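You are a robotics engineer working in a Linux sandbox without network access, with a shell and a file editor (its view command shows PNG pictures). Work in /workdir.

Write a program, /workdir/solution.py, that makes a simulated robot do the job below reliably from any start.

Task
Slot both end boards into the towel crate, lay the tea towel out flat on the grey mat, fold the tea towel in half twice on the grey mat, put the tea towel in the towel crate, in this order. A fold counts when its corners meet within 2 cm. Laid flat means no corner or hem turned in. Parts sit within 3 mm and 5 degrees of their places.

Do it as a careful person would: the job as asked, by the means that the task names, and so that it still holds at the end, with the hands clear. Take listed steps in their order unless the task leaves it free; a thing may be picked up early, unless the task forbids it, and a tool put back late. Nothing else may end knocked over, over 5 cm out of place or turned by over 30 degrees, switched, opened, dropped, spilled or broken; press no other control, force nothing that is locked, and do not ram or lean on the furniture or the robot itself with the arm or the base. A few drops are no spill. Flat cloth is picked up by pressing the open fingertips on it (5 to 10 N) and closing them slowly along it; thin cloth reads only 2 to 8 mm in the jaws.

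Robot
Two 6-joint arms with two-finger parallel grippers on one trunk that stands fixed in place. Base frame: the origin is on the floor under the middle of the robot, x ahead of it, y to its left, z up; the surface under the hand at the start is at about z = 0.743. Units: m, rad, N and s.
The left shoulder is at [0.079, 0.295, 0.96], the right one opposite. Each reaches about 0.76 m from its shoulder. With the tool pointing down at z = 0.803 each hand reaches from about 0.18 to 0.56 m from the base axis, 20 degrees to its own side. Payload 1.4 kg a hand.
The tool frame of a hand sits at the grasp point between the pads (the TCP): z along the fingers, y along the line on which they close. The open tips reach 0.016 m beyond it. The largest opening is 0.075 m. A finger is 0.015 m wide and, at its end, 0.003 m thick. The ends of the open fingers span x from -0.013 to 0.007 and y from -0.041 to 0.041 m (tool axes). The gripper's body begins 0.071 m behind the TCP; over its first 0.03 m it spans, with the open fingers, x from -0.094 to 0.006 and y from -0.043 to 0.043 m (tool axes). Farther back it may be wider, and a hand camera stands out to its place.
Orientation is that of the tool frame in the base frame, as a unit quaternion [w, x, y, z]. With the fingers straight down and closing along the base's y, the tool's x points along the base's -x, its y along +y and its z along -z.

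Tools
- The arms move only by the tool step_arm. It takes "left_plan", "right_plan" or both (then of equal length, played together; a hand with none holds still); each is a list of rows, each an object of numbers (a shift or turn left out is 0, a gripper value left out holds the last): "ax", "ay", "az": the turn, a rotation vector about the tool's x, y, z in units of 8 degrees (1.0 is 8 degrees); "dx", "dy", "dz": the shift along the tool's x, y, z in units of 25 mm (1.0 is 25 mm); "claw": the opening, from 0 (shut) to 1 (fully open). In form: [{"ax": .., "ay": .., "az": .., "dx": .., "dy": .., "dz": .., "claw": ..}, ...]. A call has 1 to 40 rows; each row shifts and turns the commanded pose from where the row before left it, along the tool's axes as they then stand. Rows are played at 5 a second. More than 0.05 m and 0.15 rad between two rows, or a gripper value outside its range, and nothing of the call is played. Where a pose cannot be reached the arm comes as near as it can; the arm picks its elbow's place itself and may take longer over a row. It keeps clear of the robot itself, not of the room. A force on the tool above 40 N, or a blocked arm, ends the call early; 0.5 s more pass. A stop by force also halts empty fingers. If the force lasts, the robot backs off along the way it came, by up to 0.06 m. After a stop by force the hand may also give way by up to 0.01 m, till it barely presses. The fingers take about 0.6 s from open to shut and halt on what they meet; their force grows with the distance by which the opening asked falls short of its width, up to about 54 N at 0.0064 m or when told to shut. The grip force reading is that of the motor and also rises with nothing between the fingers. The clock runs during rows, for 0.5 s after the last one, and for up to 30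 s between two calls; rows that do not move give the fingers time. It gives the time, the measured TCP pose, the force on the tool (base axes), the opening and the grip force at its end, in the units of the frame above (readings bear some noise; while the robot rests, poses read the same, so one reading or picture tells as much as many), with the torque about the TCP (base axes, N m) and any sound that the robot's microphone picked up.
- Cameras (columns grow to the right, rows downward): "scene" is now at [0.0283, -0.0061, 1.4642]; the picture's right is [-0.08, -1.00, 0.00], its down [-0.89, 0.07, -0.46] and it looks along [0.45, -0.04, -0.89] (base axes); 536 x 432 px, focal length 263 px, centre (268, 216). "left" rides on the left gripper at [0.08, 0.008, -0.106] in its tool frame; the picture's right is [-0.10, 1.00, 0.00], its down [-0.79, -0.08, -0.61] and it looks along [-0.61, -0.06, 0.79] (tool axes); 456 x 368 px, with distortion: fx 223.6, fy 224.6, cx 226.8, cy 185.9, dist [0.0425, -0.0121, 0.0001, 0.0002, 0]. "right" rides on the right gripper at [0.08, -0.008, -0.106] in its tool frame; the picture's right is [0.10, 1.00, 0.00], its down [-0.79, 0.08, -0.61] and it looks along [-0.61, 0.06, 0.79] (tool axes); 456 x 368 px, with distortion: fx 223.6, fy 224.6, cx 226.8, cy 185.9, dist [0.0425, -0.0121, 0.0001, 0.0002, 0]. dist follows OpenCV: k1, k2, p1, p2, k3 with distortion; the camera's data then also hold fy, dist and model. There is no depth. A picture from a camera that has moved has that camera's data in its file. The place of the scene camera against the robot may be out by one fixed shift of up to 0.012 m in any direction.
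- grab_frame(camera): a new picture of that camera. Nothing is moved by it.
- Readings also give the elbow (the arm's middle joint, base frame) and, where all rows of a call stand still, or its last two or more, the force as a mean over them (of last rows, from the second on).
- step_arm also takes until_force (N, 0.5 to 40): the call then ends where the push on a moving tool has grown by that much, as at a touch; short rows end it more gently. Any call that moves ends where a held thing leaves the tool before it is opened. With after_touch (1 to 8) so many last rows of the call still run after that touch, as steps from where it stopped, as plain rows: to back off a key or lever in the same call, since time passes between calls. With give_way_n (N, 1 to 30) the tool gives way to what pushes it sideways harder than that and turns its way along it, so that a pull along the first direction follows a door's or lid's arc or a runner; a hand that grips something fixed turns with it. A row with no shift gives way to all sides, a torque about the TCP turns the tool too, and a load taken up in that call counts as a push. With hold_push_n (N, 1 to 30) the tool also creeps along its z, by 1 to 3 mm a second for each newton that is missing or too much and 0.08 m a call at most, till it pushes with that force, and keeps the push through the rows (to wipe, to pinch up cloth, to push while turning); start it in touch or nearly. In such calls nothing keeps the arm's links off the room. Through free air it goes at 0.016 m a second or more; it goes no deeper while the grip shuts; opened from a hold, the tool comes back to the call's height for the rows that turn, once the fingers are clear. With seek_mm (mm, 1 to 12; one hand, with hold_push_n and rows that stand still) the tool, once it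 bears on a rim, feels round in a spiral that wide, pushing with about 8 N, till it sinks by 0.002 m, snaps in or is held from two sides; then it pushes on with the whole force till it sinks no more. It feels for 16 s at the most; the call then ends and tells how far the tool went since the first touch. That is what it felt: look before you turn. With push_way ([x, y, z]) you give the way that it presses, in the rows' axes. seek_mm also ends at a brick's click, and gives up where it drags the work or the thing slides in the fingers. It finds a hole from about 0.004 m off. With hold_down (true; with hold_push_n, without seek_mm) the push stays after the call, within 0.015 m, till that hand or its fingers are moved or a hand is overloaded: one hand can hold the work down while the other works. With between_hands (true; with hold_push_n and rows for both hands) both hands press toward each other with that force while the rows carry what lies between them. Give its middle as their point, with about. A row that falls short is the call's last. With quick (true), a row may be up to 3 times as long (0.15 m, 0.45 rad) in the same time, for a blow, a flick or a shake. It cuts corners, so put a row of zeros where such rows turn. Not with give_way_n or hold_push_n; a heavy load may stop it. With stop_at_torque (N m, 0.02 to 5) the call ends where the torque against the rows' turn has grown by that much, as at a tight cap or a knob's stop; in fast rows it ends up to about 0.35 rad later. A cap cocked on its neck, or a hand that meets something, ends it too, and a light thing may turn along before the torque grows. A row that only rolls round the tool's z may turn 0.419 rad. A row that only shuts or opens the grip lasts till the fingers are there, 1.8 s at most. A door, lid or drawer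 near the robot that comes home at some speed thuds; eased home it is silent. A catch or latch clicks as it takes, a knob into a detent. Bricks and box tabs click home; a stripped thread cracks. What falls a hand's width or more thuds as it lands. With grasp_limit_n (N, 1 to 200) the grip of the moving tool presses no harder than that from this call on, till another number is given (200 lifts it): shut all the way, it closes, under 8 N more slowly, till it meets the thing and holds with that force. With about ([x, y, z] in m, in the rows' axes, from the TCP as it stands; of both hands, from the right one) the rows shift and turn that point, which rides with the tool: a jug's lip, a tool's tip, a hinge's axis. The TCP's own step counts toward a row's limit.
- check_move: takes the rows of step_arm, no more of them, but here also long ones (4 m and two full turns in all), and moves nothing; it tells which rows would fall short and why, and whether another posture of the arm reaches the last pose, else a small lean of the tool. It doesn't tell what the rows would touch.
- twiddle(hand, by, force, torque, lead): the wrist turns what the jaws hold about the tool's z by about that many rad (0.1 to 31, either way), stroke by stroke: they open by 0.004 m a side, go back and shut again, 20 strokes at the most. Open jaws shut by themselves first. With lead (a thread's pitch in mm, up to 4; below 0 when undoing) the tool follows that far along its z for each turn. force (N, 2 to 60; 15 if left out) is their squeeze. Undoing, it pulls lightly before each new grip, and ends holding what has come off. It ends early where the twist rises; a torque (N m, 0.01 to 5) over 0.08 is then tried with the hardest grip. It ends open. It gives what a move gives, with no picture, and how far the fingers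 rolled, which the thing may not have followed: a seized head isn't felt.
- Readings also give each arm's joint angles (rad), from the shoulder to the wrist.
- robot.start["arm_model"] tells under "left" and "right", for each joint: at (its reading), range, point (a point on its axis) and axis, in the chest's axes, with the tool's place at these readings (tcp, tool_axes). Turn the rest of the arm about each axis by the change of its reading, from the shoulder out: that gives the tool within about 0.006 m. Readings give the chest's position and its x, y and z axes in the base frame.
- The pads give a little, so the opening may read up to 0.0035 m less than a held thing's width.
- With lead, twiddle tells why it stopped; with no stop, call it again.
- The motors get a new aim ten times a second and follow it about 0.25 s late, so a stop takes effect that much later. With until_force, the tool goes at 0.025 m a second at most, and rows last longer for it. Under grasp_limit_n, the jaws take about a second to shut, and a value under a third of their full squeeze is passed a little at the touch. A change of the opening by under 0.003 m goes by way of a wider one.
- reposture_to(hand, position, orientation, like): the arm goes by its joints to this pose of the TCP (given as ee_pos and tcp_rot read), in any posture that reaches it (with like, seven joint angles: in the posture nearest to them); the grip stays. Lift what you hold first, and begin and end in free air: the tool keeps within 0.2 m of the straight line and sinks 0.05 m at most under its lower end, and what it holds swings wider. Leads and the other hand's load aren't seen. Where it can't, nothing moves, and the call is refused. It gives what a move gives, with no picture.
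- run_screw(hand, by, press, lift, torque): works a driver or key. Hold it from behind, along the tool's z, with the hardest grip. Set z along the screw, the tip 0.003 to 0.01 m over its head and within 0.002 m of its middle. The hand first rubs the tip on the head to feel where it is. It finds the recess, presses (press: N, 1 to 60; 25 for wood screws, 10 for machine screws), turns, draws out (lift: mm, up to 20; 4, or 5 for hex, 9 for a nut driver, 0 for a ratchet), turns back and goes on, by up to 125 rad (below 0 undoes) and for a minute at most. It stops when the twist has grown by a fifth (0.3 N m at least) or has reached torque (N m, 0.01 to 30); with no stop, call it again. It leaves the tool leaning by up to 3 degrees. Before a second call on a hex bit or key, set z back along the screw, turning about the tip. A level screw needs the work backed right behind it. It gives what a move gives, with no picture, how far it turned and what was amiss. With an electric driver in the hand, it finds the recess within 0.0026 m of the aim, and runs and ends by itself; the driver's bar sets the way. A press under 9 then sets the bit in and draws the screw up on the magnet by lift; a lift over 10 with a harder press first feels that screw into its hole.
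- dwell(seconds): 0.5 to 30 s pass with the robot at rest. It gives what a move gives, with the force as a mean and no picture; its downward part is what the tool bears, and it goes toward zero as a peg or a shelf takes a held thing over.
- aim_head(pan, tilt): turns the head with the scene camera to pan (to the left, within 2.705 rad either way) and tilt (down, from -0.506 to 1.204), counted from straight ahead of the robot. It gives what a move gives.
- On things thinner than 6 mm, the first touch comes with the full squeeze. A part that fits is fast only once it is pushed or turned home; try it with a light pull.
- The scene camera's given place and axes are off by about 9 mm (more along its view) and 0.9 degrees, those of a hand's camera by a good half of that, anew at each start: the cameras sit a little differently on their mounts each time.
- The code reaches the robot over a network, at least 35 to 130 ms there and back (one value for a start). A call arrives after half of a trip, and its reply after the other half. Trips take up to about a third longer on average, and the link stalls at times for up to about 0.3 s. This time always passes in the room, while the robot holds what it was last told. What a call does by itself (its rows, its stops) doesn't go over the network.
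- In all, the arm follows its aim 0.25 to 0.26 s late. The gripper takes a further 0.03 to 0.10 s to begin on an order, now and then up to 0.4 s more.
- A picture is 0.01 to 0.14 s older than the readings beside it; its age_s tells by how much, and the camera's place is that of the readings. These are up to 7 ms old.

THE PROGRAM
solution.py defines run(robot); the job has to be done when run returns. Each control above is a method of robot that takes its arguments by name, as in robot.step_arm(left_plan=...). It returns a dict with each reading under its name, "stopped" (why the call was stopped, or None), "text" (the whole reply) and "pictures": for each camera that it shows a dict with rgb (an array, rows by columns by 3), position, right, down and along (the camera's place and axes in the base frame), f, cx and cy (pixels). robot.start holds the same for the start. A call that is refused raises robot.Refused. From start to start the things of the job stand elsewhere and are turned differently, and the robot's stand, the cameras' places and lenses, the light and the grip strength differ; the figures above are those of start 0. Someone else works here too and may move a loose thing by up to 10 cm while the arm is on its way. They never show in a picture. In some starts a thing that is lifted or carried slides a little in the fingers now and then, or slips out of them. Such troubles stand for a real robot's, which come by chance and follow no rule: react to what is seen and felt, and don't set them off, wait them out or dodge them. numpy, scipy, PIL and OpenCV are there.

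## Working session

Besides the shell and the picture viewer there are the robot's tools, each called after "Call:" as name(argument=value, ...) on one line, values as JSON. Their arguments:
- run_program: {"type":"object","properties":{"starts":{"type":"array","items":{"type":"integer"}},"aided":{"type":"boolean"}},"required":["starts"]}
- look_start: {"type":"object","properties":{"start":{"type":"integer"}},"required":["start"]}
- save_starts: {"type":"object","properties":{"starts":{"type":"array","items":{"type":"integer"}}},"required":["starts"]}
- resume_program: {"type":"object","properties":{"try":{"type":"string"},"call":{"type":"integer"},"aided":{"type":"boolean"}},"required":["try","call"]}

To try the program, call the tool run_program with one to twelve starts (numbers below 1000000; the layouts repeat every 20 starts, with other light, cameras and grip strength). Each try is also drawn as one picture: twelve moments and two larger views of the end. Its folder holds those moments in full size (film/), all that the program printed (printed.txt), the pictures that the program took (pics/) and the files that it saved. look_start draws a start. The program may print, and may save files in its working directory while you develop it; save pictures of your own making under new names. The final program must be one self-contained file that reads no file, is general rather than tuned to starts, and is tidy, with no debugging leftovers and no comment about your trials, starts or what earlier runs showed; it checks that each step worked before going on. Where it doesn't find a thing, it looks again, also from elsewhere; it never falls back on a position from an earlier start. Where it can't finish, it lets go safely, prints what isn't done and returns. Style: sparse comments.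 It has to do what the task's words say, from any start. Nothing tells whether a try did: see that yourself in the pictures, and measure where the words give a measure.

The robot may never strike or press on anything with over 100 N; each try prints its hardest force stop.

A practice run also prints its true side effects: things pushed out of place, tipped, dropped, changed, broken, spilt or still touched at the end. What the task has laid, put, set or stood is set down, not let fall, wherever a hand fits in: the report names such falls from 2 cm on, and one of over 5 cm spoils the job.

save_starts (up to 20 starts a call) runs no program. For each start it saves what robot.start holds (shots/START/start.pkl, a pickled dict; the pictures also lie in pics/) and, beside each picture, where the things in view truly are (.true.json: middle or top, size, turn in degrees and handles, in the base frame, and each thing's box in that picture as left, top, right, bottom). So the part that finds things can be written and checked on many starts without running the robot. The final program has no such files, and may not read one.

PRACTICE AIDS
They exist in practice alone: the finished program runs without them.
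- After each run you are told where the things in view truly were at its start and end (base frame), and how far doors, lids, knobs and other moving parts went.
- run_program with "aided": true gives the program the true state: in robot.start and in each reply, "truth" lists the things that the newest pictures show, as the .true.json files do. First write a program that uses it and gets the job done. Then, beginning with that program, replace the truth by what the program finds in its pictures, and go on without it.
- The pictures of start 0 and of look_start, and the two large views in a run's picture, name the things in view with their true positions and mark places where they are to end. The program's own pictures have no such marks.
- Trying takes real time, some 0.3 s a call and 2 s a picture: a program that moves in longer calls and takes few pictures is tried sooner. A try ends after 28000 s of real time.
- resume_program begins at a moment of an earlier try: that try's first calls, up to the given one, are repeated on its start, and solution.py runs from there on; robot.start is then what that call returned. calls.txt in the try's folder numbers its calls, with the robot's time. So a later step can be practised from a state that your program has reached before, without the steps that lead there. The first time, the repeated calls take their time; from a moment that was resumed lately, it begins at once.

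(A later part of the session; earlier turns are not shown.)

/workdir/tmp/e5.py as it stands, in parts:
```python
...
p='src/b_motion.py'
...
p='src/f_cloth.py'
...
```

```bash
cd /workdir; cmp solution.py final_v1.py && echo same; ls runs | tail -14; ls runs/100_start161; ls runs/100_start161/pics | tail -8
```

```text
same
099_start158
099_start159
100_start160
100_start161
100_start162
100_start163
100_start164
100_start165
100_start166
100_start167
100_start168
100_start169
100_start170
100_start171
calls.txt
film
film.png
pics
printed.txt
solution.py
284_right.json
284_right.png
287_scene.json
287_scene.png
292_scene.json
292_scene.png
294_right.json
294_right.png
```

```bash
cd /workdir; cat src/h_fold.py src/i_job.py
```

```text
# ---------------------------------------------------------------- folding and stowing

def on_side(sheet, side):
    """The point of the rim in the middle of a side."""
    a, b = (corner.point for corner in side)
    inward = np.cross(UP, unit(b - a))
    return sheet.outline.edge((a + b) / 2, inward * np.sign(inward @ (sheet.centre - a)))


class Folder:
    """Folds the towel lengthwise, turns one end of the strip over onto the other and stows the bundle."""

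    def __init__(self, hands):
        self.hands, self.world, self.body = hands, hands.world, hands.body
        self.allowance = 0.016

    def fold(self, sheet):
        """Lifts the open towel by its middle line, so that its halves hang together, and lays it down."""
        hands, way = self.hands, -level(0.2)
        marks = sorted((on_side(sheet, side) for side in sheet.sides[1::2]), key=lambda mark: -mark.point[1])
        nearer = -0.008 * sheet.axes[1]
        holds = hands.chosen({hand: [Hold(mark.point + 0.014 * mark.inward + nearer, np.cross(UP, mark.inward), 0.045, mark, even=True)]
                              for hand, mark in zip(HANDS, marks)})
        hands.pinch(holds)
        hands.rise(HANDS, 0.025)
        middle = self.world.frames["mat"][:3, 3] + way * 0.08 + (0, 0.012, 0)
        goals = conveying(holds, middle, heading(way) - np.pi / 2, hands.tauten(0.005) + 0.006)
        hands.lay(goals, laying(way, (0.28, 0.16), (0.27, 0.145), (0.13, 0.11), (0.03, 0.025), (0.0, 0.018)))
        hands.leave_crease(goals, way)

    def end(self, sheet, side):
        """The middle of the left (1) or right (-1) end of a folded towel."""
        return on_side(sheet, [sheet.corner(np.array([side, far])) for far in (-1, 1)])

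    def fold_again(self, strip):
        """Brings one end of the strip onto the other; it is laid a little short, since ploughing draws it on."""
        hands, creep = self.hands, -self.allowance * strip.axes[0]
        hem, *corners = (at(place.point + creep, MAT_Z) for place in (self.end(strip, 1), *map(strip.corner, PLACES[::-3])))
        hold = hands.chosen({"right": [Scoop(self.end(strip, -1), 0.062, 4.0, comb=0.012)]})["right"]
        hands.scoop("right", hold)
        way = hem - strip.axes[0] * Scoop.PLEAT - hold.point
        line = [hold.point + share * way + UP * (0.02 + 0.85 * norm(way) * min(share, 1 - share)) for share in np.linspace(0.125, 1, 15)]
        hands.carry({"right": line}, {"right": hold.rotation}, 0.09)
        hands.unroll("right", hold.rotation, Corner(hem, -hold.inward, 0), corners, 0.008)

    def allow_for(self, shortfall):
        self.allowance = np.clip(self.allowance - 0.7 * (shortfall - 0.01), 0.005, 0.05)

    def stow(self, sheet):
        """Draws the bundle by its crease over the side wall into the crate, so that it never hangs free."""
        hands, crate = self.hands, self.world.frames["crate"]
        hold = Scoop(self.end(sheet, -1), 0.056, 7.0)
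        hold.sides = (-1,)
        hands.scoop("right", hands.chosen({"right": [hold]})["right"])
        way = crate[:3, 1] * np.sign(crate[:3, 1] @ (crate[:3, 3] - hold.point))
        floor, upright = at(crate[:3, 3], TABLE_Z + PLANK), {"right": downward(heading(way) + np.pi / 2)}
        hands.carry({"right": np.linspace(hands.tip("right"), floor - way * 0.246 + UP * 0.03, 5)[1:]}, upright, 0.08)
        view = self.world.overview()
        if not self.world.crate_stays(view):
            raise Failed("the crate has been moved")
        trailing = ((hands.tip("right") - hands.outline(view, MAT_Z + 0.006).points) @ way).max(initial=0)
        end = np.clip(trailing - 0.098, 0.072, 0.1)
        note('trailing', trailing, end)
        line = laying(way, (0.246, 0.03), (0.226, 0.04), (0.156, 0.105), (0.05 - end, 0.105), (0.022 - end, 0.06), (-end, 0.014))
        hands.carry({"right": floor + line}, upright, 0.045)
        steps = [(0.012, 0.0), (0.012, 0.014), *((rise, 0.022) for rise in (0.014, 0.03, 0.05, 0.08))]
        self.body.step({"right": [(tips_at(floor + UP * rise + way * min(end - width / 6, 0.102 - width / 2), upright["right"]), width)
                                  for rise, width in steps]})


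# ---------------------------------------------------------------- the job

STEPS = ("slot both end boards into the crate", "lay the towel out flat", "fold it once", "fold it twice", "put it in the crate")
MISHAPS = (Failed, ValueError, IndexError, cv2.error)  # a picture that shows too little also fails in the arithmetic


class Laundry:
    """Takes the towel through its steps, and goes back to an earlier one where a look shows that it must."""

    def __init__(self, world, joiner=None):
        self.world, self.body, self.hands = world, world.body, Hands(world)
        self.spreader, self.folder = Spreader(self.hands), Folder(self.hands)
        self.done, self.mishaps, self.near_misses, self.lenience = 0, 0, 0, 0
        self.pattern, self.bottom = None, None

    def look(self):
        self.body.park()
        view, frames = self.world.overview(), dict(self.world.frames)
        if not self.world.crate_stays(view):
            with contextlib.suppress(Unseen):
                frames = self.world.follow_crate(view)
            self.world.frames = frames
        return view

    def sheet(self, view, layers):
        return Sheet(self.hands.outline(view, MAT_Z + 0.002 * layers))

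    def on_mat(self, sheet, slack):
        return self.world.within("mat", sheet.outline.rim, MAT / 2 + slack).all()

    def flat(self, sheet):
        """Whether the towel lies across the mat with all its hems and corners out."""
        note('look', '%.2f' % sheet.share, towel_truth(self.world)[1], [round(k.quality, 1) for k in sheet.corners], mm(sheet.lengths.T.ravel()), 'dent', mm(sheet.dent()))
        self.near_misses += sheet.share > 0.98
        slack = np.clip(self.near_misses - 6, 0, 10)
        if sheet.share < 1.006 - 0.002 * slack or sheet.dent() > 0.008 + 0.0004 * slack:
            return False
        if sheet.axes[0, 1] < 0.95 or not self.on_mat(sheet, 0.007):
            return False
        self.pattern = Pattern(sheet)
        found = [self.pattern.find(sheet, place, place) for place in PLACES]
        note('flaws', [(mm(norm(sheet.corner(place).point - own)), round(float(score), 2)) for place, (own, score) in zip(PLACES, found)])
        return all(norm(sheet.corner(place).point - own) < 0.012 and score > 0.88 for place, (own, score) in zip(PLACES, found))

    def even(self, strip):
        """Whether the halves of a strip cover each other: where the lower falls short, the strip is too broad or a corner blunt."""
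        slack = 0.001 * self.lenience
        if not strip.measures(TOWEL * (1, 0.5), 0.012 + 2 * slack):
            return False
        found = [self.pattern.find(strip, place, place) for place in PLACES[:2]]
        self.bottom = [found[0][0], strip.corner(PLACES[3]).point + 0.004 * strip.axes[1]]
        dev_strip(self, strip, found)
        return all(norm(strip.corner(place).point - top) < 0.009 + slack and strip.breadth(place[0]) < TOWEL[1] / 2 + 0.0105 + slack
                   and score > 0.935 - 0.02 * self.lenience and strip.corner(place).quality > 0.5 - 0.15 * self.lenience
                   for place, (top, score) in zip(PLACES, found))

    def misfit(self, bundle, bottom=None):
        """The widest gap between a bundle's corners, with the place and shift of a stroke that narrows it."""
        if (np.abs(bundle.size - TOWEL / 2) > 0.045).any() or bundle.axes[0, 1] < 0.8:
            return np.inf, None, None
        gaps, strokes = [0.0 if bottom else bundle.size[1] - TOWEL[1] / 2 - 0.003], []
        for number, (place, spot) in enumerate(zip(PLACES[::3], np.array([(-1, -1), (-1, 0)]))):
            (top, score), outmost = self.pattern.find(bundle, place, spot, -1), bundle.outmost(place * (1, 0.5))
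            below = at(bottom[number], top[2]) if bottom else outmost
            dev_bundle(self, bundle, number, top, score, outmost, below)
            gaps += [norm(a - b) if score > 0.8 else np.inf for a, b in itertools.combinations((top, outmost, below), 2)]
            strokes.append((top - 0.04 * place @ bundle.axes, below - top))
        at_corners, at_crease = (norm(shift) for _, shift in strokes)
        return max(gaps), *strokes[int(at_crease > min(at_corners, 0.013 if bottom else 1))]

    def in_crate(self, view):
        rim = self.hands.outline(view, TABLE_Z + CRATE[2]).rim
        note('in crate', mm(np.abs(apply(inverse(self.world.frames["crate"]), rim)).max(0, initial=0)[:2] - (SLOT_X, CRATE[1] / 2)))
        return len(rim) > 0 and self.world.within("crate", rim, (SLOT_X + 0.005, CRATE[1] / 2)).all()

    def evened(self, measure, enough):
        """Strokes a bundle's top layer till its corners meet; returns whether they do."""
        for strokes in range(5):
            widest, place, shift = measure()
            if self.bottom and strokes == 0 and widest < np.inf:
                self.folder.allow_for(shift[1])
            if widest < enough + 0.001 * strokes or widest > 0.06 or norm(shift) < 0.006 or strokes == 4:
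                return widest < 0.018
            self.hands.stroke(HANDS[int(place[1] < 0)], place, shift)

    def evened_on_mat(self):
        return self.evened(lambda: self.misfit(self.sheet(self.look(), 4), self.bottom), 0.015)

    def evened_in_crate(self, centre):
        def measure():
            above = self.hands.look_down("right", centre + (0.03, 0.05, 0))
            return self.misfit(Sheet(Outline(Chart(above, MAT_Z + 0.012, centre, 0.36, 0.001))))

        return self.evened(measure, 0.008)

    def advance(self):
        """Does the next thing that is due; True once the folded towel lies in the crate."""
        view = self.look()
        dev_state(self, view)
        sheet = self.sheet(view, max(2 * self.done, 1))
        if self.done == 0 and self.flat(sheet):
            dev_flat(self, sheet)
            self.done, self.near_misses, self.spreader = 1, self.near_misses // 2, Spreader(self.hands)
            self.folder.fold(sheet)
        elif self.done == 0:
            self.spreader.improve(sheet)
        elif self.done < 3 and sheet.measures(TOWEL * (1, 0.5), 0.06):
            self.from_strip(sheet)
        elif self.done == 1:
            self.done = 0
        elif self.on_mat(sheet, 0.03):
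            self.from_bundle()
        elif self.done == 3 and self.in_crate(view) and self.evened_in_crate(sheet.centre) and dev_done(self):
            return True
        else:
            self.undo()
        self.mishaps = 0
        return False

    def from_strip(self, strip):
        if self.even(strip):
            self.done = 2
            self.folder.fold_again(strip)
        else:
            note('OPEN STRIP')
            self.done, self.lenience = 0, min(self.lenience + 1, 4)
            self.spreader.open_strip(strip)

    def from_bundle(self):
        if self.evened_on_mat():
            self.done, self.bottom = 3, None
            self.folder.stow(self.sheet(self.look(), 4))
        else:
            self.undo()

    def undo(self):
        self.done, sheet = 0, self.sheet(self.look(), 4)
        note('UNDO')
        if sheet.measures(TOWEL / 2, 0.05):
            self.spreader.open_up(sheet.outline, self.pattern.find(sheet, PLACES[0], PLACES[2], -1)[0])

    def put_down(self):
        self.mishaps += 1
        if self.mishaps > 2:
            self.done = 0
        self.spreader.put_down()


def recover(worker, mishap):
    for _ in range(2):
        with contextlib.suppress(*MISHAPS):
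            worker.put_down()
            if isinstance(mishap, Unseen):
                worker.world.look_from_elsewhere()
            return
        note('failed again')
    worker.body.lower_and_open()


def persist(worker, rounds):
    """Lets a worker advance till its part is done; after a mishap it puts down what it holds and looks anew."""
    for _ in range(rounds):
        if SPY.time > DEV_STOP: break
        try:
            if worker.advance():
                return True
        except MISHAPS as mishap:
            note('failed', mishap if isinstance(mishap, Failed) else _tb.format_exc()[-500:])
            recover(worker, mishap)
    return False


def run(robot):
    body, done = Body(robot), 0
    world = World(body)
    try:
        world.survey()
        world.calibrate()
        if persist(Joiner(world), 16):
            note('BOARDS')
            laundry = Laundry(world)
            done = len(STEPS) if persist(laundry, 80) else 1 + laundry.done
        body.park()
    except (*MISHAPS, robot.Refused) as mishap:
        body.lower_and_open()
        print(f"Stopped: {mishap}")
    print("Done." if done == len(STEPS) else "Not done: " + "; ".join(STEPS[done:]))
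    dev_end(world, None)
```

View /workdir/runs/100_start161/pics/294_right.png

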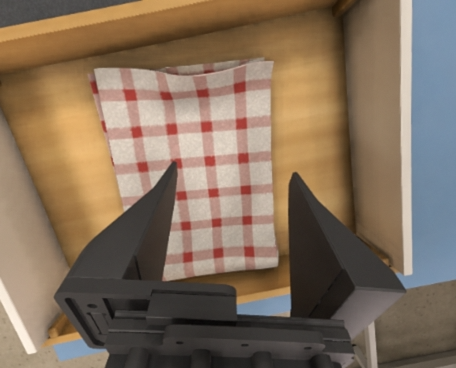

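View /workdir/runs/100_start161/film.png

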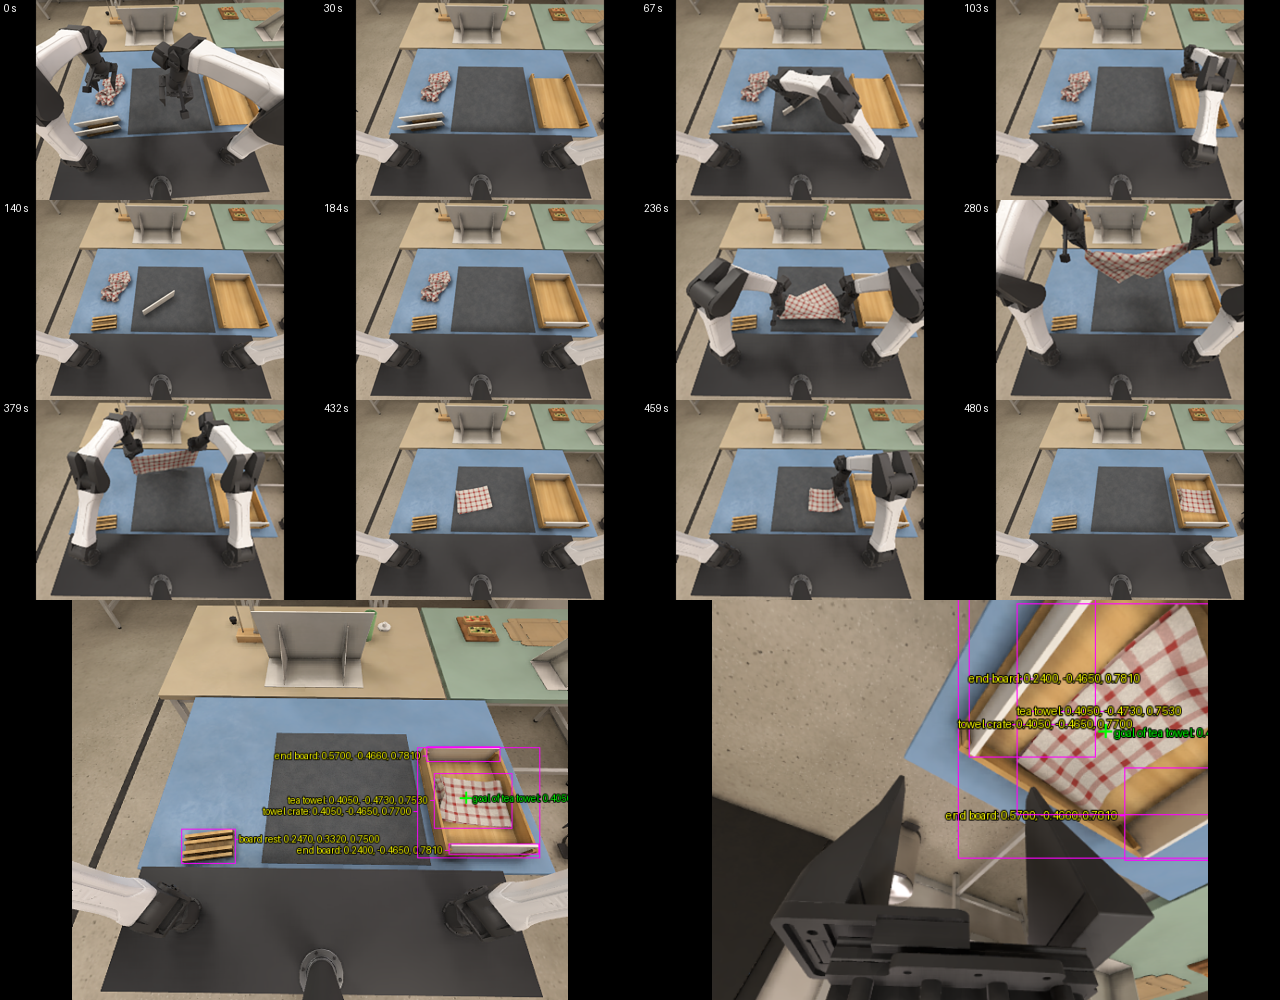

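```bash
cd /workdir; cat src/f_cloth.py; cat runs/100_start161/printed.txt; ls runs/100_start161/film
```

```text
# ---------------------------------------------------------------- handling cloth

PINCH = np.array([0.0, 0.0, TIP])


def tips_at(point, rotation):
    return pose(point - rotation @ PINCH, rotation)


def laying(way, *stops):
    """The offsets by which hanging cloth is laid along way; a stop is how far back and how high the hands are."""
    return [UP * rise - way * back for a, b in zip(stops, stops[1:]) for back, rise in np.linspace(a, b, 4)]


def skimming(way, depth, skim, drag=0.0):
    """Laying in which the hem of cloth that hangs that deep skims the ground first, so that it trails."""
    touch = depth - 0.03
    return laying(way, (drag + touch + 0.01 + skim, touch + 0.05), (drag + touch + 0.01, touch), (drag + 0.02, 0.025), (0.0, 0.018))


def conveying(holds, middle, across, span):
    """The holds, moved so that the line between their marks gets that middle and heading, and set that far apart."""
    left, right = (at(holds[hand].mark.point, 0) for hand in HANDS)
    motion = pose(at(middle, 0), turn(UP * wrap(across - heading(left - right)))) @ pose(-(left + right) / 2)
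    slack = span - norm(holds["left"].point - holds["right"].point)
    return {hand: hold.moved(shifted(motion, SIDE[hand] * slack / 2 * level(across))) for hand, hold in holds.items()}


class Hold:
    """A pinch that ends at point: one finger comes in along inward, or both evenly. It is aimed by mark, a point of the rim."""

    push, slope, sweep = 11.0, 0.0, np.zeros(3)

    def __init__(self, point, inward, width, mark=None, cost=0.0, even=False):
        self.point, self.inward, self.width, self.mark, self.cost = at(point, MAT_Z), inward, width, mark, cost
        self.even, self.sides, self.rotation, self.balls = even, (-1, 1), None, None

    def moved(self, motion):
        hold = copy.copy(self)
        hold.point, hold.inward, hold.rotation = apply(motion, self.point), motion[:3, :3] @ self.inward, motion[:3, :3] @ self.rotation
        hold.mark, hold.balls, hold.cost = None, None, 0.0
        return hold

    def tilted(self, angle):
        return turn(angle * np.cross(self.inward, UP)) @ self.rotation

    def tilt(self, opened):
        return self.slope * opened

    def awkward(self, _outward, lean):
        return (lean - 0.1) ** 2

    def pose(self, opened=1.0, rise=0.0, outward=0.0):
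        rotation = self.tilted(self.tilt(opened))
        lift = rise + np.abs(rotation[2, :2]) @ (0.007, opened * self.width / 2)
        return tips_at(self.point - self.inward * (outward + (0 if self.even else opened * self.width / 2)) + UP * lift, rotation)


class Scoop(Hold):
    """A pinch of all layers at an edge: the outer finger slides in on the ground, and the hand tilts to keep it there."""

    PLEAT, pile = 0.054, 0.0044

    def __init__(self, mark, depth, push, comb=0.0):
        super().__init__(mark.point + depth * mark.inward, mark.inward, depth + 0.008, mark)
        self.push, self.comb = push, comb

    def tilt(self, opened):
        return min(self.pile / (opened * self.width + 1e-6), 0.2)

    def awkward(self, outward, lean):
        return 5 * lean ** 2 + 4 * max(self.inward @ outward - 0.3, 0)


class Hands:
    """What the two hands can do with cloth."""

    def __init__(self, world):
        self.world, self.body = world, world.body

    def tip(self, hand):
        return apply(self.body.tool(hand), PINCH)

    def holds(self, hand):
        return self.body.grips(hand)

    def outline(self, view=None, z=CLOTH_Z):
        return Outline(Chart(view or self.world.overview(), z, self.world.frames["table"][:3, 3] - (0.04, 0, 0), (0.78, 1.2), 0.002))

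    def close_up(self, hand, point):
        return Outline(Chart(self.world.peek(hand), CLOTH_Z, point, 0.22, 0.001))

    def look_down(self, hand, point):
        """A picture from straight above a point, with the fingers higher than the crate."""
        body = self.body
        rotations = [downward(body.arms[hand].bearing(point) + roll, -0.42) for roll in np.linspace(-1.8, 1.8, 13)]
        options = [pose(at(point, MAT_Z + 0.24) - rotation @ self.world.mount[hand][:3, 3], rotation) for rotation in rotations]
        merits = [min(body.room(hand, tool), 10 * body.off_trunk(hand, tool, OPENING), 0.2) - 0.1 * SIDE[hand] * tool[1, 2]
                  for tool in options]
        body.travel({hand: body.in_reach(hand, options[np.argmax(merits)], PINCH)}, width=OPENING)
        return self.world.peek(hand)

    def eased(self, hand, tool):
        """A pose with the fingertips where they are, turned and leaned till the arm can take it."""
        point = apply(tool, PINCH)
        roll = wrap(heading(-tool[:3, 0]) - self.body.arms[hand].bearing(point))
        for limit in (2.1, 1.9, 1.7, 1.4):
            turned = tips_at(point, turn(UP * (np.clip(roll, -limit, limit) - roll)) @ tool[:3, :3])
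            if abs(self.body.arms[hand].joints(turned)[5]) < 1.9:
                break
        return self.body.in_reach(hand, turned, PINCH)

    def spaced(self, tools):
        """Reachable poses with the fingertips where they are, the hands leaning apart as far as they must."""
        options, points = [], {hand: apply(tool, PINCH) for hand, tool in tools.items()}
        for lean in np.arange(0, min(1.0, 0.01 + 6 * min(max(point[2] - MAT_Z, 0) for point in points.values())), 0.12):
            poses = {}
            for hand, point in points.items():
                swing = np.cross(unit(points.get(OTHER[hand], point) - point), UP)
                poses[hand] = self.eased(hand, tips_at(point, turn(lean * swing) @ tools[hand][:3, :3]))
            options.append((self.body.between_arms({hand: [tool] for hand, tool in poses.items()}), poses))
            if len(tools) < 2 or options[-1][0] > 0.022:
                break
        return max(options, key=lambda option: option[0])[1]

    def paths(self, stops):
        stops = [self.spaced(tools) for tools in stops]
        return {hand: [tools[hand] for tools in stops] for hand in stops[0]}

    def posed(self, hand, holds):
        """The ways in which the hand can take these holds."""
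        arm, drift, able = self.body.arms[hand], self.body.drift[hand], []
        for hold, side, lean in itertools.product(holds, (-1, 1), np.radians(range(-20, 41, 5))):
            option = copy.copy(hold)
            option.sides, option.rotation = (side,), downward(heading(hold.inward) + side * np.pi / 2, lean)
            if side not in hold.sides or arm.room(option.pose()) < 0:
                continue
            told = drift.told(option.pose())
            reach = min(arm.room(shifted(told, UP * 0.04)), arm.room(drift.told(shifted(option.pose(0, 0.02), hold.sweep))))
            if reach < 0.04:
                continue
            room = min(min(arm.off_trunk(shifted(told, on - UP * 0.015), hold.width),
                           self.world.off_things(shifted(option.pose(), on), hold.width))
                       for on in np.unique([0 * hold.sweep, hold.sweep], axis=0))
            if room > 0.004:
                option.balls = arm.balls(option.pose(0.5), hold.width)
                option.cost += 30 * max(0.02 - room, 0) + 2 * max(0.15 - reach, 0) + 0.03 * arm.joints(told)[5] ** 2
                option.cost += hold.awkward(level(arm.bearing(hold.point)), lean)
                able.append(option)
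        return able

    def choose(self, holds):
        """The cheapest hold for each hand that keeps the arms apart, and the cost; None if there is none."""
        able = {hand: options if options and options[0].balls is not None else self.posed(hand, options) for hand, options in holds.items()}
        if not all(able.values()):
            return None, np.inf
        balls = [np.array([hold.balls for hold in able[hand]] if hand in able else
                          [self.body.arms[hand].balls(self.body.tool(hand), self.body.width(hand))]) for hand in HANDS]
        left, right = (np.array([hold.cost for hold in able[hand]] if hand in able else [0.0]) for hand in HANDS)
        room = apart(balls[0][:, None], balls[1][None])
        cost = np.where(room > 0.012, left[:, None] + right[None] + 30 * np.maximum(0.03 - room, 0), np.inf)
        best = dict(zip(HANDS, np.unravel_index(cost.argmin(), cost.shape)))
        return ({hand: able[hand][best[hand]] for hand in able} if np.isfinite(cost.min()) else None), cost.min()

    def chosen(self, holds):
        holds, _ = self.choose(holds)
        if holds is None:
            raise Failed("the towel is out of reach")
        return holds

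    def aim(self, hand, hold):
        """Sets a hold right by a look from close by."""
        outline, mark = self.close_up(hand, hold.point), hold.mark
        corners = [corner for corner in outline.corners if norm(corner.point - mark.point) < 0.025 and corner.inward @ mark.inward > 0.8]
        if mark.quality > 0 and corners:
            shift = corners[0].point - mark.point
        elif outline.clear[tuple(np.int32(outline.chart.cell(mark.point)))]:
            shift = outline.edge(outline.nearest(mark.point), mark.inward, 0.03).point - mark.point
            shift -= mark.inward * min(shift @ mark.inward + 0.012, 0)
        else:
            shift = np.zeros(3)
        hold.point, hold.mark = hold.point + at(shift, 0), Corner(mark.point + shift, mark.inward, mark.quality)

    def approach(self, holds):
        """Brings the fingertips just over their holds; returns by how much each hand's command must be set off."""
        body = self.body
        above = self.spaced({hand: hold.pose(rise=0.05) for hand, hold in holds.items()})
        if all(gap(body.tool(hand), above[hand])[0] < 0.07 and gap(body.tool(hand), above[hand])[1] < 0.4 for hand in holds):
            body.follow({hand: [tool] for hand, tool in above.items()}, width=OPENING)
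        else:
            body.travel(above, width=OPENING)
        for hand, hold in holds.items():
            if hold.mark:
                self.aim(hand, hold)
        body.follow({hand: [hold.pose(rise=0.02)] for hand, hold in holds.items()}, 0.07,
                    width={hand: hold.width for hand, hold in holds.items()})
        return {hand: -0.7 * body.astray(hand) for hand in holds}

    def pinch(self, holds, tries=3):
        """Presses the open fingertips on the cloth, shuts them and lifts a little; a hand that gets none tries wider."""
        body, tracks = self.body, {}
        for hand, offset in self.approach(holds).items():
            hold, sink = holds[hand], body.sink(hand, holds[hand].push)
            steps = [(1, rise) for rise in (0.008, 0, -sink / 2, -sink, -sink, -sink)]
            steps += [(share, -sink) for share in (*np.linspace(1, 0, 11)[1:], 0)] + [(0, rise) for rise in (-sink / 2, 0.005, 0.02)]
            tracks[hand] = [(shifted(hold.pose(share, rise), offset), share * hold.width) for share, rise in steps]
        body.step(tracks, grasp_limit_n=200)
        note('pinch', {h: (mm(v.point[:2]), round(np.degrees(heading(v.inward))), round(v.width, 3), v.mark and round(float(v.mark.quality), 2), nearest_corner(self.world, (v.mark or v).point), body.width(h)) for h, v in holds.items()})
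        missed = {hand: hold for hand, hold in holds.items() if body.width(hand) < 0.0013}
        if missed and tries > 1:
            body.jaws(dict.fromkeys(missed, 0.04))
            for hold in missed.values():
                wider = min(0.012, OPENING - hold.width)
                hold.point = hold.point + hold.inward * wider * (not hold.even) + (hold.mark or hold).inward * 0.003
                hold.width += wider
            self.pinch(missed, tries - 1)
        self.check(holds)

    def gather(self, hand, hold):
        """Slides the outer finger in while the inner one stands: the command must run ahead of the soft arm for that."""
        body = self.body
        offset, low = self.approach({hand: hold})[hand], -body.sink(hand, hold.push)

        def play(*steps):
            track = [(shifted(hold.pose(opened, rise, -lead), offset), opened * hold.width) for opened, rise, lead in steps]
            body.step({hand: track}, grasp_limit_n=200)
            behind = (apply(hold.pose(steps[-1][0]), PINCH) - self.tip(hand)) @ hold.inward
            note('gather', np.round(steps[-1], 3), 'behind', mm(behind), mm(self.tip(hand)[2]), body.width(hand), body.force(hand))
            return behind

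        lead, hold.pile = -0.003 - hold.comb, 0.001 if hold.comb else Scoop.pile
        behind = start = play(*((1, rise, lead) for rise in (0.008, 0, low, low)))
        while behind > min(start - 0.002 - hold.comb, 0.002) and lead < 0.04:
            lead += max(0.004, 0.7 * behind)
            behind = play((1, low, lead))
        hold.pile = Scoop.pile
        for stage in np.linspace(0.92, 0.3, 9).reshape(3, 3):
            lead += 0.7 * play(*((opened, low, lead) for opened in stage))
        play((0.2, low, 0.8 * lead), (0.1, low, 0.6 * lead), *[(0, low, 0.4 * lead)] * 2, (0, 0.005, 0.008), (0, 0.02, 0.008))
        self.check([hand])

    def scoop(self, hand, hold):
        """Takes up all layers at an edge: where one stays on the ground, the rest is put back and it is tried again."""
        body = self.body
        for _ in range(4):
            self.gather(hand, hold)
            body.move(hand, self.eased(hand, hold.pose(0, 0.035, -0.01)), speed=0.08)
            outline = self.close_up(hand, hold.mark.point)
            offsets = (outline.chart.points - hold.mark.point) @ np.array([hold.inward, np.cross(UP, hold.inward)]).T
            place = (np.abs(offsets - (0.009, 0)) < (0.007, 0.015)).all(-1) & outline.chart.seen
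            note('scooped', place.sum(), (place & outline.mask).sum())
            if (place & outline.mask).sum() < 0.3 * place.sum():
                return
            steps = ((0, 0.03, 0.012), (0, 0.01, 0.02), (0, 0.004, 0.025), (0.4, 0.004, 0.025), (0.4, 0.004, 0.035), (0.4, 0.03, 0.035))
            body.step({hand: [(hold.pose(*step), step[0] * hold.width) for step in steps]})
        raise Failed("a layer of the towel stays behind")

    def check(self, hands):
        for hand in hands:
            if not self.holds(hand):
                raise Failed(f"the {hand} hand holds no cloth")

    def carry(self, lines, rotations, speed=0.18):
        """Leads the fingertips through lists of points while the hands turn evenly to their rotations."""
        body, stops = self.body, list(zip(*lines.values()))
        turns = {hand: (body.aim(hand), pose((0, 0, 0), rotations[hand])) for hand in lines}
        body.follow(self.paths([{hand: tips_at(np.array(point), blend(*turns[hand], count / len(stops))[:3, :3])
                                 for hand, point in zip(lines, points)} for count, points in enumerate(stops, 1)]), speed=speed)
        self.check(lines)

    def span(self):
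        return norm(self.tip("left") - self.tip("right"))

    def swing(self, ends, rotations, speed=0.18):
        """Carries cloth to these points, rising before it travels, without stretching it between the hands."""
        starts = {hand: self.tip(hand) for hand in ends}
        first, last = (sum(points.values()) / len(points) for points in (starts, ends))
        lines = {}
        for hand in ends:
            a, b = starts[hand] - first, ends[hand] - last
            lines[hand] = [first + (last - first) * share ** np.array([1.5, 1.5, 1])
                           + np.interp(share, (0, 1), (norm(a), norm(b))) * level(heading(a) + share * wrap(heading(b) - heading(a)))
                           for share in np.linspace(0, 1, 8)[1:]]
        self.carry(lines, rotations, speed)

    def lay(self, goals, line):
        rotations = {hand: goal.rotation for hand, goal in goals.items()}
        self.swing({hand: goal.point + line[0] + UP * 0.02 for hand, goal in goals.items()}, rotations)
        self.carry({hand: goal.point + line for hand, goal in goals.items()}, rotations, 0.12)

    def tauten(self, step=0.012):
        """Draws the hands apart till the cloth between them is taut; returns its span."""
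        body, way = self.body, unit(self.tip("left") - self.tip("right"))
        for _ in range(20):
            body.step({hand: [(shifted(body.aim(hand), SIDE[hand] * step * way), None)] for hand in HANDS})
            self.check(HANDS)
            lag = (body.astray("right") - body.astray("left")) @ way
            if lag > 0.011 or self.span() > norm(TOWEL):
                break
        body.step({hand: [(shifted(body.aim(hand), -SIDE[hand] * (lag / 2 + 0.004) * way), None)] for hand in HANDS})
        note('taut', lag, self.span())
        return self.span()

    def rise(self, hands, by=0.06):
        body = self.body
        body.follow(self.paths([{hand: shifted(body.aim(hand), UP * by) for hand in hands}]), speed=0.12)

    def let_go(self, hands):
        self.body.jaws(dict.fromkeys(hands, 0.045))
        self.rise(hands)

    def unpinch(self, holds):
        """Sets a pinched hem down, backing so that it falls outward, and draws it out taut with the outer fingers."""
        body, lead, back, out = self.body, dict.fromkeys(holds, 0.0), -0.04, 0.004

        def play(steps):
            body.step({hand: [(shifted(hold.pose(opened, rise - pressed * body.sink(hand, 5), outward + lead[hand]),
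                                       (0, SIDE[hand] * 0.02 * opened, 0)), opened * hold.width)
                              for opened, rise, pressed, outward in steps] for hand, hold in holds.items()})

        for hold in holds.values():
            hold.slope = 0.14
        stops = [(0, 0.05, 0, -0.015), (0, 0.004, 0, back), (0, 0, 1, back), (1, 0, 1, back), (1, 0, 1, (back + out) / 2), (1, 0, 1, out)]
        play([step for a, b in zip(stops, stops[1:]) for step in np.linspace(a, b, 5)[1:]])
        for _ in range(3):
            lags = {hand: (self.tip(hand) - apply(hold.pose(1, 0, out), PINCH)) @ hold.inward for hand, hold in holds.items()}
            note('lags', mm(list(lags.values())), mm(self.span()))
            if max(lags.values()) < 0.004:
                break
            lead = {hand: np.clip(lead[hand] + lag, 0, 0.035) for hand, lag in lags.items()}
            play(stops[-1:])
        body.step({hand: [(self.eased(hand, shifted(body.tool(hand), UP * rise)), None) for rise in (-0.008, 0.01, 0.025, 0.045, 0.065)]
                   for hand in holds})

    def leave_crease(self, holds, way):
        """Sets a pinched crease down and tips it over along way."""
        steps = [(0.008, 0, None), (0.004, 0, None), (0.004, 0, 0.012), (0.004, 0, 0.024), (0.006, 0, 0.024)]
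        steps += [(0.009, on, None) for on in (0.01, 0.02, 0.03, 0.03)] + [(0.03, 0.03, None)]
        self.body.step({hand: [(self.eased(hand, shifted(hold.pose(0, rise), way * on)), width) for rise, on, width in steps]
                        for hand, hold in holds.items()})
        self.rise(holds, 0.045)

    def unroll(self, hand, rotation, hem, corners, pile):
        """Sets turned-over hems down, ploughs their pleat open with the rear finger and pats them flat, there and at the corner."""
        body, way = self.body, -hem.inward
        rear = -np.sign(rotation[:, 1] @ way) * np.array([0, 0.5, 0])
        back, clear, low = Scoop.PLEAT, pile + 0.004, -body.sink(hand, 2)
        steps = [(hem.point, back, pile + rise, width) for rise, width in
                 ((0.004, 0), (0, 0), (0, 0.012), (0, 0.024), (0.001, 0.048), *[(0.004, 0.07)] * 3)]
        steps += [(hem.point, short, clear, 0.036 + 0.6 * short) for short in np.linspace(back - 0.005, 0.005, 9)]
        press = [(0.005, clear), (0.003, low), (0.003, low), (0.003, clear), (0.01, 0.035)]
        steps += [(hem.point, short, rise, 0.036) for short, rise in press]
        outward = [(0.7, 0.05, 0.035), (0.7, 0.06, clear), (0.45, 0.06, clear), (0.2, 0.052, clear)]
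        outward += [(0, short, clear) for short in (0.04, 0.028, 0.016)]
        for corner in corners:
            aside = corner + 0.014 * unit(hem.point - corner)
            steps += [(aside + inside * (hem.point - aside), short, rise, 0.036) for inside, short, rise in outward]
            steps += [(aside, short, rise, 0.036) for short, rise in press]
        track = []
        for place, short, rise, width in (*steps, (aside, 0.03, 0.065, 0.036)):
            finger = PINCH + rear * width
            tool = pose(place + UP * rise - short * way - rotation @ finger, rotation)
            track.append((shifted(body.in_reach(hand, tool, finger), -0.7 * body.astray(hand)), width))
        body.step({hand: track})

    def stroke(self, hand, point, shift):
        """Draws the uppermost layer at a point along by shift, with the fingertips resting lightly on it."""
        body = self.body
        holds = [Hold(point, level(angle), 0.015, even=True) for angle in np.arange(6) * np.pi / 6]
        for hold in holds:
            hold.point[2], hold.sweep = point[2] - 0.001, shift
        hold = self.chosen({hand: holds})[hand]
        offset, low = self.approach({hand: hold})[hand], -body.sink(hand, 2)
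        body.step({hand: [(shifted(hold.pose(1, rise), offset), None) for rise in (0.008, 0, low, low)]})
        start, way = self.tip(hand), unit(shift)
        lead, missing = norm(shift) + 0.004, norm(shift)
        while missing > 0.002 and lead < norm(shift) + 0.04:
            body.move(hand, self.eased(hand, shifted(hold.pose(1, low), offset + lead * way)), speed=0.05)
            missing = norm(shift) - (self.tip(hand) - start) @ way
            lead += max(missing, 0.004)
        here = body.tool(hand)
        note('stroke', hand, mm(point[:2]), mm(shift[:2]), mm(self.tip(hand) - start), mm(lead), body.force(hand))
        body.step({hand: [(self.eased(hand, shifted(here, UP * rise)), None) for rise in (low, 0.01, 0.025, 0.045, 0.06)]})
Done.
00_0s.png
01_30s.png
02_67s.png
03_103s.png
04_140s.png
05_184s.png
06_236s.png
07_280s.png
08_379s.png
09_432s.png
10_459s.png
11_480s.png
```

```bash
cd /workdir; tail -60 runs/100_start161/calls.txt | cut -c1-160; ls runs/100_start161/pics | grep png | tail -20; cat tmp/x18.py; cat mkres; cat mkall
```

```text
202 369.6 s step_arm
203 371.9 s step_arm
204 372.9 s step_arm
205 373.7 s step_arm
206 374.6 s step_arm
207 375.4 s step_arm
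208 376.1 s step_arm
209 378.8 s step_arm
210 382.7 s step_arm
211 385.8 s step_arm
212 386.8 s step_arm
213 392.3 s step_arm
214 392.4 s grab_frame
215 395.9 s step_arm
216 396.0 s grab_frame
217 397.3 s step_arm
218 398.7 s step_arm
219 399.5 s step_arm
220 400.2 s step_arm
221 401.0 s step_arm
222 401.8 s step_arm
223 402.6 s step_arm
224 404.1 s step_arm
225 405.9 s step_arm
226 407.8 s step_arm
227 409.6 s step_arm
228 410.3 s step_arm
229 410.4 s grab_frame
230 415.6 s step_arm
231 424.5 s step_arm
232 427.0 s step_arm
233 432.3 s step_arm
234 432.3 s grab_frame
235 432.6 s grab_frame
236 432.9 s grab_frame
237 437.4 s step_arm
238 437.5 s grab_frame
239 438.8 s step_arm
240 440.1 s step_arm
241 440.9 s step_arm
242 441.7 s step_arm
243 442.5 s step_arm
244 443.2 s step_arm
245 444.0 s step_arm
246 445.2 s step_arm
247 446.6 s step_arm
248 447.8 s step_arm
249 454.7 s step_arm
250 455.4 s step_arm
251 455.5 s grab_frame
252 459.2 s step_arm
253 459.4 s grab_frame
254 468.3 s step_arm
255 469.9 s step_arm
256 471.7 s step_arm
257 474.4 s step_arm
258 474.5 s grab_frame
259 477.3 s step_arm
260 477.4 s grab_frame
261 480.0 s step_arm
183_right.png
193_scene.png
197_left.png
210_scene.png
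212_left.png
213_right.png
228_scene.png
230_left.png
231_right.png
246_scene.png
248_right.png
261_right.png
267_scene.png
268_scene.png
269_scene.png
271_right.png
284_right.png
287_scene.png
292_scene.png
294_right.png

def run(robot):
    b,w=resumed(robot); J=Joiner(w); La=Laundry(w,J); H=La.hands; S=La.spreader
    def look():
        sh=La.sheet(La.look(),1); r=La.flat(sh); print('!',[l for l in _LINES if ' look ' in l][-1],r); return sh
    sh=look()
    for tw in (True,False):
        S.ways=[not tw]*5; S.relay(sh); sh=look()
#!/usr/bin/env python3
# usage: mkres tmp/xN.py run:call ...   (embeds the calibrations of those moments)
import sys,pickle,subprocess,numpy as np
def L(x):
    if isinstance(x,dict): return {k:L(v) for k,v in x.items()}
    if isinstance(x,(tuple,list)): return [L(v) for v in x]
    return x.tolist() if isinstance(x,np.ndarray) else x
out=[]
for a in sys.argv[2:]:
    r,n=a.split(':'); n=int(n); C=pickle.load(open(f'runs/{r}/cals.pkl','rb')); log=pickle.load(open(f'runs/{r}/log.pkl','rb'))
    st=[o for _,_,o in log[:n+1] if 'left_ee_pos' in o][-1]
    out.append((st['time'],L(C[n]),{k:L(v) for k,v in st.items() if k not in('pictures','truth','text','arm_model')}))
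open('tmp/_res.py','w').write('\n_RES='+repr(out)+'''
def resumed(robot):
    st=robot.dwell(seconds=.5)
    for k,v in st.items(): robot.start.setdefault(k,v)
    _,c,_=min(_RES,key=lambda r:abs(r[0]-st['time']))
    b=Body(robot); b.state=st; w=World(b); restore(w,c); return b,w
''')
subprocess.run(['./mkall','tmp/_res.py',sys.argv[1]])
#!/bin/bash
cd /workdir; ./mk $(ls src/[e-w]_*.py) "$@"
```

```bash
cd /workdir; cat src/z_dev.py; cat tmp/x10.py
```

```text
import pickle as _pickle, time as _time, traceback as _tb
class _Spy:
    def __init__(s, robot):
        s.r=robot; s.start=robot.start; s.Refused=robot.Refused; s.log=[('start',{},robot.start)]; s.n=0; s.time=0; s.truth=robot.start.get('truth')
        if 'arm_model' not in s.start: s.start['arm_model']=_ARM_MODEL
    def __getattr__(s, name):
        def call(**kw):
            out=getattr(s.r,name)(**kw); s.n+=1
            s.log.append((name,kw,{k:v for k,v in out.items() if k!='text' or out['stopped'] or 'sound' in out['text'] or len(kw)>2}))
            s.time=out.get('time',s.time)
            if 'truth' in out: s.truth=out['truth']
            return out
        return call
_run=run
import builtins as _bi
_LINES=[]
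def print(*a):
    _LINES.append(' '.join(str(x) for x in a))
def note(*a):
    print(f'[{SPY.n} {SPY.time:.0f}s]',*[np.round(np.asarray(x,float),4).tolist() if isinstance(x,(np.ndarray,float,np.floating)) else x for x in a])
def run(robot):
    global SPY
    SPY=_Spy(robot); t=_time.time(); c=_time.process_time()
    try: _run(SPY)
    except Exception: print('CRASH',_tb.format_exc()[-600:])
    _pickle.dump(SPY.log,open('log.pkl','wb'))
    _pickle.dump(_CAL,open('cals.pkl','wb'))
    open('out.txt','w').write('\n'.join(_LINES)+'\n')
    for l in _LINES:
        if l.startswith(('CRASH','Not done','Done','!')): _bi.print(l)
    _bi.print('wall',round(_time.time()-t),'cpu',round(_time.process_time()-c))
def mm(a): return np.int32(np.round(np.array(a)*1000)).tolist()
def true_frame(w):
    m=w.frames['mat']; h=heading(m[:3,0]); return m@pose([0,0,0],turn(UP*(wrap(h,np.pi/2)-h)))@pose([-.445,.07,-.74])
def towel_truth(w):
    for n,kw,o in SPY.log[::-1]:
        for t in o.get('truth',[]):
            if t['name']=='tea towel': return apply(true_frame(w),t['own_corners']),t['lies_open']
    return np.zeros((4,3)),0
def seed(): return int(abs(SPY.start['pictures']['scene']['rgb'].astype(int).sum()))
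_CAL={}
def _keep(name):
    f=getattr(World,name)
    def g(w,*a,**k):
        v=f(w,*a,**k)
        _CAL[SPY.n]=dict(pose=v.pose,frames=dict(w.frames),head=w.head,mount=dict(w.mount),command=dict(w.body.command),drift={h:(d.values,d.doubt) for h,d in w.body.drift.items()})
        return v
    setattr(World,name,g)
_keep('overview'); _keep('peek')
def restore(w,c):
    A=np.array
    w.frames={k:A(v) for k,v in c['frames'].items()}; w.head=A(c['head']); w.mount={k:A(v) for k,v in c['mount'].items()}
    for h,(v,d) in c['drift'].items(): D=w.body.drift[h]; D.values=A(v); D.doubt=A(d); D.settled=True; w.body.command[h]=A(c['command'][h])
def truth_of(name):
    return [(mm(t.get('centre',t.get('top'))),t.get('yaw'),t.get('tilt')) for t in SPY.truth or [] if t['name']==name]
def nearest_corner(w,p):
    d=np.linalg.norm((towel_truth(w)[0]-p)[:,:2],axis=1); return 'c%d:%d'%(d.argmin(),1000*d.min())
def dev_look(w,t,cam='scene'):
    w.overview() if cam=='scene' else w.peek(cam) if cam else None
    c,o=towel_truth(w); note(t,mm(c),o)

DEV_END=0; DEV_STOP=1100; _IDX=[0,1,2,3]
def _T(L): return towel_truth(L.world)[0][_IDX]
def dev_flat(L,sh):
    c,o=towel_truth(L.world); _IDX[:]=[int((c@(p@sh.axes)).argmax()) for p in PLACES]
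    if 'dev_pick' in globals(): dev_pick()
    note('FLAT',o)
def dev_state(L,view):
    if not L.done: return
    sh=L.sheet(view,min(2*L.done,6)); lt,rt,rb,lb=c=_T(L); A=sh.axes.T; D=np.linalg.norm((c[:,None]-c)[...,:2],axis=2)
    note('STATE',L.done,'%.2f'%sh.share,mm(sh.lengths.T.ravel()),'lt,rt,rb-lb',mm((c[:3]-lb)@A),'gaps',mm([D[0,3],D[1,2],D.max()]))
def dev_strip(L,sh,found):
    lt,rt,rb,lb=_T(L); A=sh.axes.T
    note('strip',*['true %s seen %s %.2f B %d q %.1f |'%(mm((b-t)@A*p),mm((sh.corner(p).point-q)@A*p),sc,mm(sh.breadth(p[0])),sh.corner(p).quality) for p,t,b,(q,sc) in zip(PLACES,(lt,rt),(lb,rb),found)])
def spread(c): return mm(np.linalg.norm((c[:,None]-c)[...,:2],axis=2).max()),mm(np.linalg.norm(c[:,None]-c,axis=2).max())
def dev_bundle(L,sh,n,top,sc,out,below):
    c=_T(L); A=sh.axes.T
    note('bundle',L.done,n,'top',mm((top-below)@A),'%.2f'%sc,'out',mm((out-below)@A),*(['err',mm((top-c[2])@A),'lt,rt,rb',mm((c[:3]-c[3])@A),'spread',*spread(c)] if n==0 else [mm(sh.size)]))
def dev_done(L):
    note('DONE',*spread(_T(L))); return SPY.time>DEV_END
def dev_end(w,J):
    print('! END',round(SPY.time),'spread',*spread(towel_truth(w)[0]))

Body.force=lambda s,h:np.array(s.state[h+"_wrist_force"])
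```

```bash
cd /workdir; cat > tmp/t110.py <<'E'
import cv2,glob,numpy as np
ims=[]
for s in range(160,172):
    f=sorted(glob.glob(f'runs/100_start{s}/pics/*_right.png'),key=lambda p:int(p.split('/')[-1].split('_')[0]))[-1]
    im=cv2.imread(f); im=cv2.resize(im[10:250,30:350],None,fx=1.25,fy=1.25,interpolation=cv2.INTER_CUBIC)
    cv2.putText(im,f'{s} {f.split("/")[-1]}',(3,14),0,.5,(0,255,255),1); ims.append(im)
cv2.imwrite('tmp/v.png',np.vstack([np.hstack(ims[i:i+4]) for i in range(0,12,4)]))
E
./py tmp/t110.py; for s in 160 163 165 168 169 170 171; do echo $s $(ls runs/100_start$s/pics | grep -c png) $(tail -1 runs/100_start$s/calls.txt); done
```

```text
160 128 688 1372.3 s step_arm
163 148 822 1707.3 s step_arm
165 126 641 1236.1 s step_arm
168 105 506 1012.0 s step_arm
169 201 1033 2154.2 s step_arm
170 205 1041 2076.4 s step_arm
171 154 835 1676.8 s step_arm
```

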